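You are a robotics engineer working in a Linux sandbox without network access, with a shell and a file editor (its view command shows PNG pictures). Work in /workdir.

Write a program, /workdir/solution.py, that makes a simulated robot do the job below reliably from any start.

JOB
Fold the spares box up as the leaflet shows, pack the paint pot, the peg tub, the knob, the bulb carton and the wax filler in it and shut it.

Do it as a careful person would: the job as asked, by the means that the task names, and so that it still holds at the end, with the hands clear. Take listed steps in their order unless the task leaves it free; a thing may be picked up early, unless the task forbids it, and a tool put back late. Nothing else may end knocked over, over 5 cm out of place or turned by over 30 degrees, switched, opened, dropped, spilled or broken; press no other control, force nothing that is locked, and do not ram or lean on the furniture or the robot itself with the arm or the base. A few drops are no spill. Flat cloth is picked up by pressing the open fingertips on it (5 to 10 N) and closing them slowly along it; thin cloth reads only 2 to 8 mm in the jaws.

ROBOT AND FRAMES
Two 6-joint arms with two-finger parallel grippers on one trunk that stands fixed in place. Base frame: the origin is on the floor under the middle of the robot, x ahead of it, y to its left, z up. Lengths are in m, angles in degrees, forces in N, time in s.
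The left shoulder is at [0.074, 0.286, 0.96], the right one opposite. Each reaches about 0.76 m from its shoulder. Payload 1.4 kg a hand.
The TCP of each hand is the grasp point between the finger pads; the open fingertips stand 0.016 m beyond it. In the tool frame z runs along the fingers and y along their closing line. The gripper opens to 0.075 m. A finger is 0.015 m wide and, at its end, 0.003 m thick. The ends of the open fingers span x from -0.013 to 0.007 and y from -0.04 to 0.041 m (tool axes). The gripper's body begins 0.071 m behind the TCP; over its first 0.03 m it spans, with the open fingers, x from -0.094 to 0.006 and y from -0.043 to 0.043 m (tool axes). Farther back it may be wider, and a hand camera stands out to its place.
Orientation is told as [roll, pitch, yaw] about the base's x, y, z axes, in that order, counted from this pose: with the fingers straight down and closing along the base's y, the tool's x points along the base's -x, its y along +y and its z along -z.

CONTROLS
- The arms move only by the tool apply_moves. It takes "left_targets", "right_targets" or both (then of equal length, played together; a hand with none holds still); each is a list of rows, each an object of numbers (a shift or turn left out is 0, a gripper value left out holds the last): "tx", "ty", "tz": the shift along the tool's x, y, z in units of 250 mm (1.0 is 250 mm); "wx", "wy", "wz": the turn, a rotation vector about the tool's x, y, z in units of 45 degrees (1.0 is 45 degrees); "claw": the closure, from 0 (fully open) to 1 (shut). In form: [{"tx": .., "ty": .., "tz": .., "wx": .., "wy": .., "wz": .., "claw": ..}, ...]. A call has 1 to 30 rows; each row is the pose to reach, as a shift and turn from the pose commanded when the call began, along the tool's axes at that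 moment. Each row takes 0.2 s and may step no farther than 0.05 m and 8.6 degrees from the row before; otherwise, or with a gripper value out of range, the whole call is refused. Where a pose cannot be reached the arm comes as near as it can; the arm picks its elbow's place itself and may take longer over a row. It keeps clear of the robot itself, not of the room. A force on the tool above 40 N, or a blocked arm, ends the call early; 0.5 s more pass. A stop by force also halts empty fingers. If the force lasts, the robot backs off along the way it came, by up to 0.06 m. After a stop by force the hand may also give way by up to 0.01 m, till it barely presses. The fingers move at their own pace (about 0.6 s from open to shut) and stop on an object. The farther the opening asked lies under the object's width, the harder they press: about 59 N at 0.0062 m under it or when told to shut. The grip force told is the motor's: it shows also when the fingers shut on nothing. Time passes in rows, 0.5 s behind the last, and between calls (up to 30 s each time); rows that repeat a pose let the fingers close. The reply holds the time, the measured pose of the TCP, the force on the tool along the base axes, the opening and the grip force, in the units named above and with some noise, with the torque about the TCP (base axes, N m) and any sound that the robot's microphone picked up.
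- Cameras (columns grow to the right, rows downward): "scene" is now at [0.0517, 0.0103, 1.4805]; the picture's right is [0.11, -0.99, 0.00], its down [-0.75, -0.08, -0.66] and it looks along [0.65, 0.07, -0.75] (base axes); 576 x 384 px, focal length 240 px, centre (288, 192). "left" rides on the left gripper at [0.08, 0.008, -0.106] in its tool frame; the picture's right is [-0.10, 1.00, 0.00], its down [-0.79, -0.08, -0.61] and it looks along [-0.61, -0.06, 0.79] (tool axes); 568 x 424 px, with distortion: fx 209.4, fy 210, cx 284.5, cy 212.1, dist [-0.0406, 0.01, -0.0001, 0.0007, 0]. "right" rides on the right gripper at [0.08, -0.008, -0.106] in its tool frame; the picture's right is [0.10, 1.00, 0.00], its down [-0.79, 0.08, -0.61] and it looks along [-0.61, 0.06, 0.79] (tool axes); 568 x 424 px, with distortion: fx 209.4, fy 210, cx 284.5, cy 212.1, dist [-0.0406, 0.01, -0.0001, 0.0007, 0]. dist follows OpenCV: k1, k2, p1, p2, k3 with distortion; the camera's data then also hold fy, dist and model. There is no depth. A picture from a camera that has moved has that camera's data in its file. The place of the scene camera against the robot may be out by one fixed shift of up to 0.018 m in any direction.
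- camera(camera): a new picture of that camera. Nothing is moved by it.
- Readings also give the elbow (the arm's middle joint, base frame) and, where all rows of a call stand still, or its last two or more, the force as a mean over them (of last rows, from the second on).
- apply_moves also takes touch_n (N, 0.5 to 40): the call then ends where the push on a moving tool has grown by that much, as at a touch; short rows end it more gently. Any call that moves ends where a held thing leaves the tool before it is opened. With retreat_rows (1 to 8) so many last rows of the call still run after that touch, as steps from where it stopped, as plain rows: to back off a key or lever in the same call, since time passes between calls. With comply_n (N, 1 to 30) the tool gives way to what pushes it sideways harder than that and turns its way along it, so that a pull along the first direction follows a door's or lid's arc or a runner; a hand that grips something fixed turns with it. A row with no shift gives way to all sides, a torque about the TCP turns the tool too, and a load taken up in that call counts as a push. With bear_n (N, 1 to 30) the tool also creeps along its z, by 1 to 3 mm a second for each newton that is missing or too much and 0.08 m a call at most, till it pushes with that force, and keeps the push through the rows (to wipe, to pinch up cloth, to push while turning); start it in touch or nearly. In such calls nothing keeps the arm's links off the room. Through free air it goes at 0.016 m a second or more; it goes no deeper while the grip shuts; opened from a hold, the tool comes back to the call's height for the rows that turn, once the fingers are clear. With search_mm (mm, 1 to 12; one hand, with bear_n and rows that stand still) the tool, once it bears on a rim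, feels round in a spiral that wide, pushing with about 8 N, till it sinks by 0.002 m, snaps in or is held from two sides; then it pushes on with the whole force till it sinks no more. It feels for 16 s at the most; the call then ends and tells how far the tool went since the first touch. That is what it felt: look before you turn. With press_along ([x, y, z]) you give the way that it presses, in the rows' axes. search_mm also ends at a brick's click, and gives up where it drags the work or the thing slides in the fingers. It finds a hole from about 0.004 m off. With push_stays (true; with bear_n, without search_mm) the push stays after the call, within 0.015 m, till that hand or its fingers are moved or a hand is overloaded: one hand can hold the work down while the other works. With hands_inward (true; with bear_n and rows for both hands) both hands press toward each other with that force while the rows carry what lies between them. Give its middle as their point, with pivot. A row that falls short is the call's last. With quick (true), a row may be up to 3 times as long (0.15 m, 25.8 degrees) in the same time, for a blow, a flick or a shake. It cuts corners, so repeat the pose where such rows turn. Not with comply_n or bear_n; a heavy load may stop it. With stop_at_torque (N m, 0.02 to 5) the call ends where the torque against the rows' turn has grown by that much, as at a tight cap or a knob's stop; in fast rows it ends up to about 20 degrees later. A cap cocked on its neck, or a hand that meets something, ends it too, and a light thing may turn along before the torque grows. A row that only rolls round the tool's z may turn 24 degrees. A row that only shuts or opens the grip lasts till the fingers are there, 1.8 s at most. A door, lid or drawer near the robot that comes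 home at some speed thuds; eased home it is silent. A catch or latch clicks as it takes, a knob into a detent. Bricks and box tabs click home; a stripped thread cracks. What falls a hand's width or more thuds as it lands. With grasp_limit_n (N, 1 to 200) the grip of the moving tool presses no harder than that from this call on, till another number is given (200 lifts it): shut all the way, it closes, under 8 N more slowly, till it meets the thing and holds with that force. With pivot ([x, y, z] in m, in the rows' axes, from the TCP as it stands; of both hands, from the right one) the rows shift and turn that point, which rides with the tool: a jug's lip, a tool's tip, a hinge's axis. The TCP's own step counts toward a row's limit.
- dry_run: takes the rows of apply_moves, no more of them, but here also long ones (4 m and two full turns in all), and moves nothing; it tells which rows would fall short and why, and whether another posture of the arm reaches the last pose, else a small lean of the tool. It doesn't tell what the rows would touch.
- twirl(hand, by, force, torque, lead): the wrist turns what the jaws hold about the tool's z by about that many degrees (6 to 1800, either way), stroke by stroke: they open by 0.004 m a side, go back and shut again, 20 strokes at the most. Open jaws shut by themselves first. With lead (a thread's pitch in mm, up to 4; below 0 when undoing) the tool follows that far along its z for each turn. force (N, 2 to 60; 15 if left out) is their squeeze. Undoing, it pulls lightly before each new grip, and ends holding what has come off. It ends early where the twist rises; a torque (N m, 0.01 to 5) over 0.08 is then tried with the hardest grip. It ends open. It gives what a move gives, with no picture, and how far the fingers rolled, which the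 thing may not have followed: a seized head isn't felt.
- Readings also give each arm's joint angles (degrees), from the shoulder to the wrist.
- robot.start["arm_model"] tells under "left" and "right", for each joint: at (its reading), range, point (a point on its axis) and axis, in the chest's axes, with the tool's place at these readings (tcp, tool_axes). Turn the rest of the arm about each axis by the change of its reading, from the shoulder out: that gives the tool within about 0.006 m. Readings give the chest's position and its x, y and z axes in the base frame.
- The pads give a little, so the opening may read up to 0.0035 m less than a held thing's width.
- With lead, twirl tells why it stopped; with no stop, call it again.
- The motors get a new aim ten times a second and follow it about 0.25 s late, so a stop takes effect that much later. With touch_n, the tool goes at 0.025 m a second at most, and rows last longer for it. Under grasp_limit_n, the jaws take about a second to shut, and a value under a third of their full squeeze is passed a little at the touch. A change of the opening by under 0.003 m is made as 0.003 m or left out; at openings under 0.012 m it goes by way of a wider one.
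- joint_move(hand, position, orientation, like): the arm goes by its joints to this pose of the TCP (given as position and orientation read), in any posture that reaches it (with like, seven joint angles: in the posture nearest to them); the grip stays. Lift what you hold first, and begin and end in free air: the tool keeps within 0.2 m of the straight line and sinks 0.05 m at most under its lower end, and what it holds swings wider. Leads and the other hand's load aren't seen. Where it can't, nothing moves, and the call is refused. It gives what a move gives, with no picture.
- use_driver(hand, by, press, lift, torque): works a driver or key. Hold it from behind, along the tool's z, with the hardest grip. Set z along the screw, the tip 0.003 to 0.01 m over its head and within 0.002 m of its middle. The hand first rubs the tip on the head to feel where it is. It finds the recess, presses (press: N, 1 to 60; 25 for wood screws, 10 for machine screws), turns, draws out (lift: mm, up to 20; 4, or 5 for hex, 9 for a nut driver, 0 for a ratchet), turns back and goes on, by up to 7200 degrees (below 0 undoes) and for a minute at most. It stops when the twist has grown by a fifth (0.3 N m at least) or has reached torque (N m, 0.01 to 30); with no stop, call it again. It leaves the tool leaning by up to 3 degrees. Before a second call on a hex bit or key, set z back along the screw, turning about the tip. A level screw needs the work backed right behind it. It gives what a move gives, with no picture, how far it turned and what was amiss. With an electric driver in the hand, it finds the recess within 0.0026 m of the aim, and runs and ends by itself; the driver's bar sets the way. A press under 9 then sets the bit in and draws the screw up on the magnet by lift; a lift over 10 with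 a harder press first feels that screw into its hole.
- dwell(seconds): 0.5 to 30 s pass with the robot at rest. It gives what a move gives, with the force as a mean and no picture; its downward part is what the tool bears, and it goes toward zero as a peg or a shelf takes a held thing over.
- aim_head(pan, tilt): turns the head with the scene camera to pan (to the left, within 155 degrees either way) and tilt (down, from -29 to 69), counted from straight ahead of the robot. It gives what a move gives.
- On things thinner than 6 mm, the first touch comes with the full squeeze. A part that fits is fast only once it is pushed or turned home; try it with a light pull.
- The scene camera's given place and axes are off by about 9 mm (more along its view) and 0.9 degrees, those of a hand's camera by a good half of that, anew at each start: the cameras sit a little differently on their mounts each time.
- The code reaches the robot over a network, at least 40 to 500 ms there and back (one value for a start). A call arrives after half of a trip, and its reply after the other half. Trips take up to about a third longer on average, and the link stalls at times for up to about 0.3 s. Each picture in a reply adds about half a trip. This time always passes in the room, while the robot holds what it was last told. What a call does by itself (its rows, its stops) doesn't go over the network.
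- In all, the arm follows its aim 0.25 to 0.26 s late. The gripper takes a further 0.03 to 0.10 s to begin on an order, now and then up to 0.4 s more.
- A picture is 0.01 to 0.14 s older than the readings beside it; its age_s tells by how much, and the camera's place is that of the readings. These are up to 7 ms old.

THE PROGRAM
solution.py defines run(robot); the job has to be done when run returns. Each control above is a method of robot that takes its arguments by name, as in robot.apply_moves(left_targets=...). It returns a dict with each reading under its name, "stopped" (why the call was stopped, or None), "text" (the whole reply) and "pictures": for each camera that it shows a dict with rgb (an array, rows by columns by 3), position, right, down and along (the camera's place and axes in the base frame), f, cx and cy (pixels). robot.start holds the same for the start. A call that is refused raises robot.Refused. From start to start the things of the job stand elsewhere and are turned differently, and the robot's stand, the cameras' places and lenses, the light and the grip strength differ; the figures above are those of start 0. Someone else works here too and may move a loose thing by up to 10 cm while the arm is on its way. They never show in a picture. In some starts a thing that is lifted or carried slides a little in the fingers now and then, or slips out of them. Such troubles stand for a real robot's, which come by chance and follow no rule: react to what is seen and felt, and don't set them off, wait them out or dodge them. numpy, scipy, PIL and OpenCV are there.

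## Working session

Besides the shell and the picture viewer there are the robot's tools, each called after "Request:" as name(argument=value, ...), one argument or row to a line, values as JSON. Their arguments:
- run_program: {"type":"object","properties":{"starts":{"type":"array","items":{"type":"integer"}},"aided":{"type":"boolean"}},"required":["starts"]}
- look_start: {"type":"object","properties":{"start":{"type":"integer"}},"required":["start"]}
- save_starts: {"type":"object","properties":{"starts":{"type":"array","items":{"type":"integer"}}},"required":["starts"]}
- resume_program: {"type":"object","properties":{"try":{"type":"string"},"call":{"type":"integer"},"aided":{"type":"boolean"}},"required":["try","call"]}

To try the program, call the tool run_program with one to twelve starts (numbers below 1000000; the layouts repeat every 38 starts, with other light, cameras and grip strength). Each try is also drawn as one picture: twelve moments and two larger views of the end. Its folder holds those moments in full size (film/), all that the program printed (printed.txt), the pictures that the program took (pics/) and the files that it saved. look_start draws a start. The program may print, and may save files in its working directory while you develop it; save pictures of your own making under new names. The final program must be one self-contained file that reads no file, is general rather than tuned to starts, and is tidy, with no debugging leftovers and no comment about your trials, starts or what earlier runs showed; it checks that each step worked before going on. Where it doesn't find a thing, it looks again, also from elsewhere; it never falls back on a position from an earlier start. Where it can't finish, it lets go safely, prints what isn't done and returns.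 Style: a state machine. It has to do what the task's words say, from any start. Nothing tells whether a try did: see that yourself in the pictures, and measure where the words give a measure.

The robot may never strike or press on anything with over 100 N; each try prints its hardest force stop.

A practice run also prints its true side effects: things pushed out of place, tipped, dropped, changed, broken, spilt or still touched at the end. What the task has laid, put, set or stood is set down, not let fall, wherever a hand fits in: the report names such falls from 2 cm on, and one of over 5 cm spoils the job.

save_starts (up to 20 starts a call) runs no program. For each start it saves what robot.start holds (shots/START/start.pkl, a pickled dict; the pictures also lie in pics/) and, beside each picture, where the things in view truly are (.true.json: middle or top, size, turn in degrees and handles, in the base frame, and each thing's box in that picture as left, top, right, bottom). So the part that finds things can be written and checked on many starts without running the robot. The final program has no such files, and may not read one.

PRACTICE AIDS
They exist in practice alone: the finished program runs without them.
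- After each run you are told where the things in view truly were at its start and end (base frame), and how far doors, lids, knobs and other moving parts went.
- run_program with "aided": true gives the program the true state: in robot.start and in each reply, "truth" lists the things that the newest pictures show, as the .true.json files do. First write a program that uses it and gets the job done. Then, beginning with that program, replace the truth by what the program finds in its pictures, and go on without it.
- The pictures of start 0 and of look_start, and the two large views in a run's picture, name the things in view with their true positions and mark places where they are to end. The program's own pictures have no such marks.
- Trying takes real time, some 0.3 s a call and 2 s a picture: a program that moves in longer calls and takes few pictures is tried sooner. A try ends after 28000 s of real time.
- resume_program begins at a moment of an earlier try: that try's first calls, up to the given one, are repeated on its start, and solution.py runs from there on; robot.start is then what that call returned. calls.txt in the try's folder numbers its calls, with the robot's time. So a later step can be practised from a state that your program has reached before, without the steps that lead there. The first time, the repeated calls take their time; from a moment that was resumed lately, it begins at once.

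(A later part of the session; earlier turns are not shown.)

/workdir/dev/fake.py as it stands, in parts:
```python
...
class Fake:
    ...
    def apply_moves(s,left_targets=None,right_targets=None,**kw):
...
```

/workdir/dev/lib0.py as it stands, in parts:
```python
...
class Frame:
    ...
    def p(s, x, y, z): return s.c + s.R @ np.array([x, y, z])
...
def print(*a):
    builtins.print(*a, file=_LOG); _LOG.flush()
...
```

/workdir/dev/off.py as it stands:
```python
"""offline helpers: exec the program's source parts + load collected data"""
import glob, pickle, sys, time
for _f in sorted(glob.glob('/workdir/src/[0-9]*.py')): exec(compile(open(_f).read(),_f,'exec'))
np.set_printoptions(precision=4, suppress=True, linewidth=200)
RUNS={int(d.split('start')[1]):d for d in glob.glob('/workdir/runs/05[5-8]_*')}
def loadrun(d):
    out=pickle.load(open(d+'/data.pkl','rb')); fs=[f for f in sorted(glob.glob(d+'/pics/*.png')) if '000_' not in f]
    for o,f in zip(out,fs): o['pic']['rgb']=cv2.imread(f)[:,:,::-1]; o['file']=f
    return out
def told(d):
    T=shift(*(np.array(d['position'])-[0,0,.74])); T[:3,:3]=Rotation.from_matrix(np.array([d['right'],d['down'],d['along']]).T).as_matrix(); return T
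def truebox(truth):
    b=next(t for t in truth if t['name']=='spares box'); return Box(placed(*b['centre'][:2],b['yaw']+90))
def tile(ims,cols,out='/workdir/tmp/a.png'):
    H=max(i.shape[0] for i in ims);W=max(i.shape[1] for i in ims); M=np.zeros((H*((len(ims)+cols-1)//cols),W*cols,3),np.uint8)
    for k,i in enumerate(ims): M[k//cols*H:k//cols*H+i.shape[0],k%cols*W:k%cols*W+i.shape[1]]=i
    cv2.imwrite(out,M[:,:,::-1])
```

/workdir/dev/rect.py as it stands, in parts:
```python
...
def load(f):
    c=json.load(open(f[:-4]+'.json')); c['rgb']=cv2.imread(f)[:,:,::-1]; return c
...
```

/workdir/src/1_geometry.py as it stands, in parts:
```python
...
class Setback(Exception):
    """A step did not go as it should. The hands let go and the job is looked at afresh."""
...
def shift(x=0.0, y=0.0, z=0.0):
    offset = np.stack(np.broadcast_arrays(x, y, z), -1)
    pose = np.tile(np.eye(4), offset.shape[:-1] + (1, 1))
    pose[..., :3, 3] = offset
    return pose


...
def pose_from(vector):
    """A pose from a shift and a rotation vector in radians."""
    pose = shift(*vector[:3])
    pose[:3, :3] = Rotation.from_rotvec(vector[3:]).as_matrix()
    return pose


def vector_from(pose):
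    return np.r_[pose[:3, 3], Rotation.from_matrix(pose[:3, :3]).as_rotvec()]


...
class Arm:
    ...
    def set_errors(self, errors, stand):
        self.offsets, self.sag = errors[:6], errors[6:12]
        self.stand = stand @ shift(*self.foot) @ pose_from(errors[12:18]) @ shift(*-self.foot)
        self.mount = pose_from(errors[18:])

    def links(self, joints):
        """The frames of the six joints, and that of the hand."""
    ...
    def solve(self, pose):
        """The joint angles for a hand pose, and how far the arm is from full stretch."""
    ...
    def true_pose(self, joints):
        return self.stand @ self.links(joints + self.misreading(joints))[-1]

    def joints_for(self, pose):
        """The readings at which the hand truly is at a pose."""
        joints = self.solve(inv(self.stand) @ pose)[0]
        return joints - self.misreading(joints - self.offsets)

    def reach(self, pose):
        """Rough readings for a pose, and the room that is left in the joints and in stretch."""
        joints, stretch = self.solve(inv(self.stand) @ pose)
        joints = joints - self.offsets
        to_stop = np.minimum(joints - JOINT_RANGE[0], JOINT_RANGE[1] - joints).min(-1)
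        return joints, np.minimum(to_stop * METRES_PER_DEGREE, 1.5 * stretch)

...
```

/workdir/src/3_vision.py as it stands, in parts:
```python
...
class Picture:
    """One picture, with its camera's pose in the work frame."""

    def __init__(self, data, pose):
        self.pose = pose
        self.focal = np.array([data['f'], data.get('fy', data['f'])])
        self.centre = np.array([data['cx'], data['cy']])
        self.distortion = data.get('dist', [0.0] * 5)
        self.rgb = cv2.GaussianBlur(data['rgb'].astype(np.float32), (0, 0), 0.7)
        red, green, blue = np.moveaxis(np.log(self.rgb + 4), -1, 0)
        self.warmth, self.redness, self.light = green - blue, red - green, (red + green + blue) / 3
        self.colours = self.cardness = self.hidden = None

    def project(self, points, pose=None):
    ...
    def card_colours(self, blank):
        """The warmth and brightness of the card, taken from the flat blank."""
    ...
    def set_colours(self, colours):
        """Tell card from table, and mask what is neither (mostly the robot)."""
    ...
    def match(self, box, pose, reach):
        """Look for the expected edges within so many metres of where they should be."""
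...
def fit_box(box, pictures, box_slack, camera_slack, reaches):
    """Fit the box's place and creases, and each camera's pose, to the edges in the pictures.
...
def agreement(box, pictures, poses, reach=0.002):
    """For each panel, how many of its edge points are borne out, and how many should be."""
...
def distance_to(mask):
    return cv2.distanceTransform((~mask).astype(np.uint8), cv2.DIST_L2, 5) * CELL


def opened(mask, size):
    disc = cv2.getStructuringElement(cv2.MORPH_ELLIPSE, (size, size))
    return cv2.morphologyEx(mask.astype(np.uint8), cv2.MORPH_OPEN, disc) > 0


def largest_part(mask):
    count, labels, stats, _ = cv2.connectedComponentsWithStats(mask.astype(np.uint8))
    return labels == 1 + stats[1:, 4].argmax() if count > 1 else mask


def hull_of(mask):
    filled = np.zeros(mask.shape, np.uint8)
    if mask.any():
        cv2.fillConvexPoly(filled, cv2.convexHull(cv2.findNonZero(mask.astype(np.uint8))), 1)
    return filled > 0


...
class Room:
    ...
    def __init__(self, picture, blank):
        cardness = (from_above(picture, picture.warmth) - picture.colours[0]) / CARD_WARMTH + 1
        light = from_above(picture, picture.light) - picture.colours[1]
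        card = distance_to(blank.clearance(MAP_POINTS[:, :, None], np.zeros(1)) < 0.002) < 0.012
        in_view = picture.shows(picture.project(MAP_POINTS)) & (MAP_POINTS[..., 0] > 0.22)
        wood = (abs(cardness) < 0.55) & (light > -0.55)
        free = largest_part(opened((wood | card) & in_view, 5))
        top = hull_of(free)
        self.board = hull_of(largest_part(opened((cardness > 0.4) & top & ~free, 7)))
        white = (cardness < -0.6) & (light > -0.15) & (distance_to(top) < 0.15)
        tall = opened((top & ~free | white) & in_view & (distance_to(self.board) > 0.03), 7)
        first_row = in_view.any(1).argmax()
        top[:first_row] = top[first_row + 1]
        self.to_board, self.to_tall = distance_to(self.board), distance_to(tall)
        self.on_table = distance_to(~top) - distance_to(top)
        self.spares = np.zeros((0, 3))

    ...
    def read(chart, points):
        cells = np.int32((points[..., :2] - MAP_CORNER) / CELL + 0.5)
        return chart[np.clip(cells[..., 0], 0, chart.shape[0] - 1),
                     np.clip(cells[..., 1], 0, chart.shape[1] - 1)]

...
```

View /workdir/tmp/a.png

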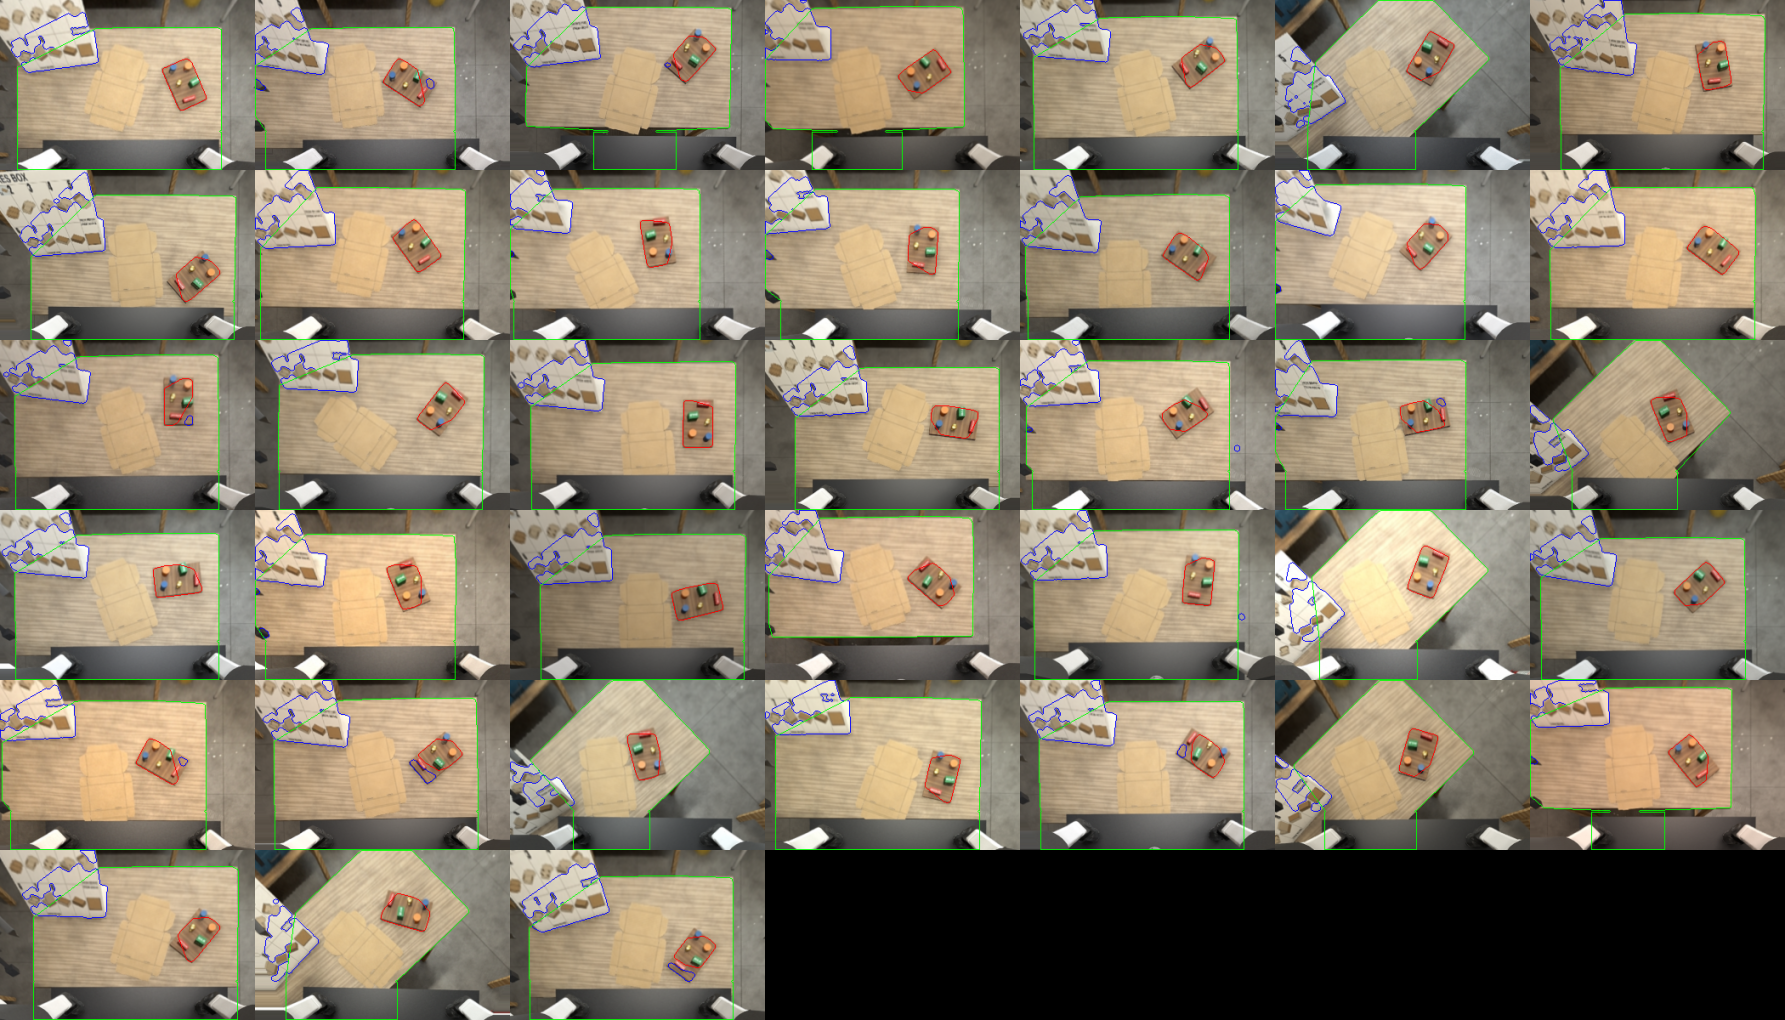

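```bash
cd /workdir; python3 - <<'E'
s=open('src/3_vision.py').read()
a=s.index("        wood = (abs(cardness)"); b=s.index("        first_row")
s=s[:a]+'''        wood = (abs(cardness) < 0.55) & (light > -0.55)
        free = largest_part(opened((wood | card) & in_view, 5))
        top = hull_of(opened(free & wood, 5))
        white = (cardness < -0.6) & (light > -0.15) & (distance_to(top) < 0.15)
        count, labels = cv2.connectedComponents(opened(top & ~free, 5).astype(np.uint8))
        brown = np.bincount(labels.ravel(), ((cardness > 0.3) * 1.0 - white).ravel(), count)
        self.board = hull_of(labels == 1 + brown[1:].argmax()) if count > 1 else labels > 0
        tall = opened((top & ~free | white) & in_view & (distance_to(self.board) > 0.03), 7)
'''+s[b:]
open('src/3_vision.py','w').write(s)
E
python3 tmp/k2.py | tr '|' '\n' | awk '{printf "%s ", $NF}'
cat > src/4_rig.py <<'E'
# ---------------------------------------------------------------------------------------------
# The robot: moves and pictures in the work frame
# ---------------------------------------------------------------------------------------------

ROW_TURN = 7.5
HEAD = dict(pan=0, tilt=62)
OPEN_TIPS = np.array([[0.005, -0.0395, -0.001], [0.005, 0.0395, -0.001]])


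def told_pose(data):
    """The pose that a picture's own data give for its camera."""
    pose = shift(*np.subtract(data['position'], TABLE_GUESS * Z))
    axes = np.array([data['right'], data['down'], data['along']]).T
    pose[:3, :3] = Rotation.from_matrix(axes).as_matrix()
    return pose


def between(start, end, fraction):
    change = vector_from(inv(start) @ end)
    return start @ pose_from(change * fraction)


def rows_needed(start, end, step):
    change = vector_from(inv(start) @ end)
    return max(1, int(np.ceil(max(norm(change[:3]) / step, np.degrees(norm(change[3:])) / ROW_TURN))))


class Rig:
    """Moves the hands to where they should truly be, and takes pictures with true poses."""

    def __init__(self, robot):
        self.robot = robot
        self.reading = robot.start
        self.arms = {side: Arm(side) for side in (LEFT, RIGHT)}
        self.commanded = {side: self.read_pose(side) for side in self.arms}
        self.camera_seats = {side: inv(self.read_pose(side)) @ told_pose(robot.start['pictures'][arm.name])
                             for side, arm in self.arms.items()}
        self.scene_error = np.eye(4)
        self.colours = {}

    def read_pose(self, side):
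        name = self.arms[side].name
        attitude = np.eye(4)
        attitude[:3, :3] = Rotation.from_euler('xyz', self.reading[f'{name}_orientation'], True).as_matrix()
        place = np.subtract(self.reading[f'{name}_position'], TABLE_GUESS * Z)
        return shift(*place) @ attitude @ DOWN @ TIP_FROM_TCP

    def joints(self, side):
        return self.arms[side].solve(self.read_pose(side))[0]

    def pose(self, side):
        return self.arms[side].true_pose(self.joints(side))

    def aim(self, side):
        """Where the hand has been told to be; it lies beyond whatever the hand presses on."""
        arm = self.arms[side]
        return arm.true_pose(arm.solve(self.commanded[side])[0])

    def gap(self, side):
        return self.reading[f'{self.arms[side].name}_finger_gap']

    def resync(self, side, share=1.0):
        """Take the measured pose for the commanded one, where that is no longer known."""
        self.commanded[side] = between(self.commanded[side], self.read_pose(side), share)

    def send(self, side, poses, gap=None, **options):
        """Play poses, given as readings, as rows. Returns why they were stopped, if they were."""
        for first in range(0, len(poses), 30):
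            origin = inv(self.commanded[side] @ inv(TIP_FROM_TCP))
            rows = []
            for pose in poses[first:first + 30]:
                change = vector_from(origin @ pose @ inv(TIP_FROM_TCP)) / np.repeat([0.25, np.pi / 4], 3)
                rows.append(dict(zip(('tx', 'ty', 'tz', 'wx', 'wy', 'wz'), change.tolist())))
                if gap is not None:
                    rows[-1]['claw'] = float(np.clip(1 - gap / FULL_GAP, 0, 1))
            try:
                self.reading = self.robot.apply_moves(**{f'{self.arms[side].name}_targets': rows}, **options)
            except self.robot.Refused as refusal:
                raise Setback(f'a move was refused: {refusal}') from None
            self.commanded[side] = poses[first:first + 30][-1]
            stopped = self.reading['stopped'] or ('out of reach' in self.reading['text'] and 'out of reach')
            if stopped:
                self.resync(side)
                return stopped
        return None

    def move(self, side, poses, gap=None, step=0.02, **options):
        """Move the fingertips through these poses along straight lines."""
        arm, dense, last = self.arms[side], [], self.aim(side)
        for pose in poses:
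            count = rows_needed(last, pose, step)
            dense += [between(last, pose, (k + 1) / count) for k in range(count)]
            last = pose
        dense = np.array(dense)
        if arm.reach(dense)[1].min() < -0.004:
            raise Setback(f'the {arm.name} hand cannot reach')
        stopped = self.send(side, arm.links(arm.joints_for(dense))[-1], gap, **options)
        if stopped and not ('held thing' in stopped and gap is not None):
            raise Setback(f'the {arm.name} hand was stopped: {stopped}')
        if stopped:  # the robot takes card that yields between moving jaws for a lost load
            self.move(side, poses[-1:], gap, step, **options)

    def swing(self, side, route, gap=None):
        """Move through a list of joint angles, evenly in the joints."""
        arm, dense = self.arms[side], []
        for start, end in zip([arm.solve(self.commanded[side])[0]] + route[:-1], route):
            fine = arm.links(np.linspace(start, end, 11))[-1]
            changes = np.array([vector_from(change) for change in inv(fine[:-1]) @ fine[1:]])
            count = 10 * max(norm(changes[:, :3], axis=1).max() / 0.04,
                             np.degrees(norm(changes[:, 3:], axis=1).max()) / ROW_TURN)
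            dense += list(np.linspace(start, end, int(count) + 2)[1:])
        stopped = self.send(side, arm.links(np.array(dense + dense[-1:]))[-1], gap)
        if stopped:
            raise Setback(f'the {arm.name} arm was stopped: {stopped}')
        self.resync(side, 0.3)

    def jaws(self, side, gap, force=200):
        self.send(side, [self.commanded[side]], gap, grasp_limit_n=force)
        return self.gap(side)

    def press(self, side, force):
        """Bear on what the fingertips touch, and keep it up while the other hand works."""
        stopped = self.send(side, [self.commanded[side]] * 8, bear_n=force, push_stays=True)
        self.resync(side)
        if stopped:
            raise Setback(f'pressing was stopped: {stopped}')

    def wait(self, seconds):
        self.reading = self.robot.dwell(seconds=seconds)

    def camera_pose(self, side, joints):
        arm = self.arms[side]
        return arm.true_pose(joints) @ self.camera_seats[side] @ arm.mount

    def picture(self, side=None):
        """A picture from a hand's camera, or from the scene camera."""
        name = self.arms[side].name if side else 'scene'
        data = self.robot.camera(camera=name)['pictures'][name]
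        if side:
            joints = self.arms[side].solve(told_pose(data) @ inv(self.camera_seats[side]))[0]
            picture = Picture(data, self.camera_pose(side, joints), joints)
        else:
            picture = Picture(data, told_pose(data) @ self.scene_error)
        return picture.set_colours(self.colours[side]) if side in self.colours else picture


# ---------------------------------------------------------------------------------------------
# Calibration: the flat blank serves as the target
# ---------------------------------------------------------------------------------------------

FIXED_CREASES = [1e-3] * (len(BLANK.names) - 1)


def sight_blank(picture, blank):
    """The camera's pose as the flat blank shows it, and a weight matrix for it; or None."""
    told = picture.pose
    for x, y in itertools.product((0, 0.035, -0.035), repeat=2):
        picture.pose = shift(x, y) @ told
        picture.set_colours(picture.card_colours(blank))
        _, poses, information = fit_box(blank, [picture], np.r_[1e-6, 1e-6, 1e-4, FIXED_CREASES],
                                        (0.03, 0.08), (0.04, 0.04, 0.03, 0.02, 0.01, 0.005, 0.003, 0.003))
        found, expected = agreement(blank, [picture], poses).sum(1)
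        if found > max(70, 0.8 * expected):
            spread = inv(information[-6:, -6:]) + np.diag(np.repeat([0.0006, 0.002], 3) ** 2)
            return poses[0], np.linalg.cholesky(inv(spread)).T
    picture.pose = told
    return None


def fingertip_pixels(pictures):
    """Where a hand's open fingertips show: they alone stay dark in all of its pictures."""
    brightness = np.percentile([picture.rgb.mean(2) for picture in pictures], 80, axis=0)
    column, row = np.int32(pictures[0].centre) - [0, 62]
    tips = []
    for left in (column - 95, column):
        patch = cv2.resize(brightness[row:row + 100, left:left + 95].astype(np.float32), None,
                           fx=4, fy=4, interpolation=cv2.INTER_CUBIC)
        dark = patch < (np.percentile(patch[-120:], 10) + np.median(patch[:200])) / 2
        rows, columns = np.nonzero(largest_part(dark))
        end = rows < rows.min() + 10
        tips.append([left + (columns[end].mean() + 0.5) / 4 - 0.5, row + rows.min() / 4 - 0.5])
    return np.array(tips)


def calibrate(rig, sightings, fingertips):
    """Set the arms' errors from sightings (side, picture, pose, weights) and fingertip pixels."""
    def misfit(x):
        stand = pose_from(np.r_[x[:3] * 0.02, 0, 0, x[3] * 0.02])
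        misfits = [x]
        for (side, arm), errors in zip(rig.arms.items(), x[4:].reshape(2, -1)):
            arm.set_errors(ERROR_MEAN + ERROR_SPREAD * errors, stand)
            own = [sighting[1:] for sighting in sightings if sighting[0] == side]
            if not own:
                continue
            pictures, seen, weights = zip(*own)
            seen, told = np.array(seen), rig.camera_pose(side, np.array([p.joints for p in pictures]))
            turns = Rotation.from_matrix(seen[:, :3, :3] @ inv(told[:, :3, :3])).as_rotvec()
            misfits.append(np.einsum('nij,nj->ni', weights, np.c_[(seen - told)[:, :3, 3], turns]).ravel())
            if side in fingertips:
                pixels = pictures[0].project(OPEN_TIPS, rig.camera_seats[side] @ arm.mount)
                misfits.append((pixels - fingertips[side]).ravel() / 0.7)
        return np.concatenate(misfits)

    best = least_squares(misfit, np.zeros(4 + 2 * len(ERROR_MEAN)), loss='soft_l1', f_scale=3,
                         ftol=1e-4).x
    return misfit(best)[len(best):]


E
python3 - <<'E'
s=open('/workdir/src/3_vision.py').read()
s=s.replace("    def __init__(self, data, pose):\n        self.pose = pose\n","    def __init__(self, data, pose, joints=None):\n        self.pose, self.joints = pose, joints\n")
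open('/workdir/src/3_vision.py','w').write(s)
E
cat > tmp/k3.py <<'E'
exec(open('dev/off.py').read())
class Rb:
    def camera(s,camera): return {'pictures':{camera:s.pic}}
rooms=pickle.load(open('tmp/rooms.pkl','rb')); errs={}
for k in (map(int,sys.argv[1:]) if sys.argv[1:] else sorted(RUNS)):
    D=loadrun(RUNS[k]); rb=Rb(); rb.start=pickle.load(open(f'shots/{k}/start.pkl','rb')); rig=Rig(rb); blank=Box(rooms[k][1]); S=[]; tips={}; fail=0; t0=time.time()
    for side,arm in rig.arms.items():
        pics=[]
        for o in [o for o in D if o['cam']==arm.name][:(9 if side==LEFT or k in(1,8,14) else -2)][:9]:
            rb.pic=o['pic']; p=rig.picture(side); r=sight_blank(p,blank); pics.append(p)
            if r is None: fail+=1; continue
            S.append((side,p,*r))
            if sum(s[0]==side for s in S)==1: calibrate(rig,S,tips)
        tips[side]=fingertip_pixels(pics)
    m0=calibrate(rig,S,{}); P0=[rig.arms[s].true_pose(p.joints)[:3,3] for s,p,*_ in S]
    m=calibrate(rig,S,tips); P1=[rig.arms[s].true_pose(p.joints)[:3,3] for s,p,*_ in S]
    errs[k]={s:a.__dict__ for s,a in rig.arms.items()}
    print(k,'n%d f%d rms %.2f %.2f max %.1f tipshift %.1f'%(len(S),fail,m0.std(),m.std(),abs(m).max(),1e3*norm(np.array(P0)-P1,axis=1).max()),end=' | ' if k%2==0 else '\n')
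print(time.time()-t0); pickle.dump(errs,open('tmp/errs.pkl','wb'))
E
python3 tmp/k3.py
```

```text
0.051 0.050 0.052 0.050 0.051 0.051 0.052 0.052 0.051 0.049 0.049 0.051 0.049 0.051 0.050 0.049 0.050 0.052 0.047 0.051 0.050 0.051 0.049 0.051 0.051 0.050 0.049 0.048 0.045 0.051 0.048 0.050 0.051 0.050 0.050 0.050 0.053 0.050 0.03689289093017578 0 n14 f0 rms 0.60 0.61 max 1.6 tipshift 1.0 | 1 n18 f0 rms 0.57 0.59 max 1.7 tipshift 1.3
2 n14 f0 rms 0.67 0.74 max 1.8 tipshift 2.3 | 3 n14 f0 rms 0.58 0.60 max 1.4 tipshift 3.3
4 n13 f1 rms 0.61 0.60 max 1.9 tipshift 1.5 | 5 n13 f1 rms 0.59 0.67 max 2.5 tipshift 2.6
6 n14 f0 rms 0.64 0.68 max 2.0 tipshift 1.0 | 7 n14 f0 rms 0.61 0.66 max 1.8 tipshift 1.8
8 n17 f1 rms 0.70 0.69 max 1.9 tipshift 1.2 | 9 n14 f0 rms 0.71 0.71 max 2.0 tipshift 1.0
10 n14 f0 rms 0.50 0.49 max 1.5 tipshift 0.7 | 11 n13 f1 rms 0.54 0.56 max 1.5 tipshift 1.3
12 n13 f1 rms 0.54 0.54 max 1.4 tipshift 1.3 | 13 n14 f0 rms 0.65 0.65 max 1.7 tipshift 0.9
14 n18 f0 rms 0.65 0.64 max 2.2 tipshift 0.8 | 15 n13 f1 rms 0.54 0.59 max 2.3 tipshift 3.0
16 n13 f2 rms 1.40 1.43 max 7.5 tipshift 6.2 | 17 n14 f0 rms 0.54 0.55 max 1.3 tipshift 1.6
18 n14 f0 rms 0.67 0.67 max 1.9 tipshift 0.7 | 19 n11 f3 rms 0.40 0.45 max 1.1 tipshift 2.1
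20 n13 f1 rms 0.44 0.47 max 1.3 tipshift 1.6 | 21 n14 f0 rms 0.60 0.59 max 1.9 tipshift 1.2
22 n11 f3 rms 0.66 0.66 max 2.1 tipshift 5.5 | 23 n13 f1 rms 1.88 1.86 max 7.7 tipshift 3.0
24 n14 f0 rms 0.59 0.59 max 1.5 tipshift 1.2 | 25 n13 f1 rms 0.56 0.63 max 1.7 tipshift 2.0
26 n13 f1 rms 0.56 0.61 max 1.8 tipshift 1.6 | 27 n14 f0 rms 0.62 0.62 max 1.8 tipshift 0.9
28 n14 f0 rms 0.63 0.64 max 1.7 tipshift 2.5 | 29 n13 f1 rms 0.58 0.63 max 1.4 tipshift 2.8
30 n14 f0 rms 0.60 0.58 max 2.0 tipshift 1.5 | 31 n13 f1 rms 0.59 0.60 max 2.0 tipshift 0.9
32 n13 f1 rms 1.54 1.55 max 6.3 tipshift 2.7 | 33 n13 f1 rms 0.57 0.59 max 2.1 tipshift 2.1
34 n13 f1 rms 0.55 0.53 max 1.6 tipshift 1.3 | 35 n14 f0 rms 0.70 0.68 max 2.1 tipshift 0.9
36 n13 f1 rms 0.62 0.60 max 1.6 tipshift 0.8 | 37 n14 f0 rms 0.65 0.70 max 2.3 tipshift 2.1
4.199038743972778
```

```bash
cd /workdir; cat > tmp/k4.py <<'E'
src=open('tmp/k3.py').read().replace("if r is None: fail+=1; continue","if r is None: fail+=1; ims.append(draw(p,blank,p.pose)); continue").replace("    errs[k]=","    M=m0.reshape(-1,6); print(abs(M).max(1).round(1)); i=abs(M).max(1).argmax(); ims.append(draw(S[i][1],blank,S[i][2]))\n    errs[k]=").replace("pickle.dump(errs,open('tmp/errs.pkl','wb'))","tile(ims,3)")
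ims=[]
def draw(p,b,pose):
    im=p.rgb.astype('u1'); m=p.match(b,pose,.003)
    for u,f,o in zip(p.project(m['points'],pose),m['found'],m['open']): cv2.circle(im,tuple(np.int32(u+.5)),1,(0,255,0) if f else (255,0,0) if o else (0,0,255),-1)
    return im
exec(src)
E
python3 tmp/k4.py 16 23 32
```

```text
[1.9 2.4 1.2 3.3 6.8 1.2 2.3 0.8 0.7 0.5 0.9 1.  0.7]
16 n13 f2 rms 1.40 1.43 max 7.5 tipshift 6.2 | [1.1 0.8 2.  6.9 1.6 1.9 0.7 1.7 1.7 4.3 2.4 3.9 8.3]
23 n13 f1 rms 1.88 1.86 max 7.7 tipshift 3.0
[1.2 4.8 5.8 1.9 3.9 4.3 1.3 0.4 0.8 0.5 1.1 0.8 0.7]
32 n13 f1 rms 1.54 1.55 max 6.3 tipshift 2.7 | 4.696413278579712
```

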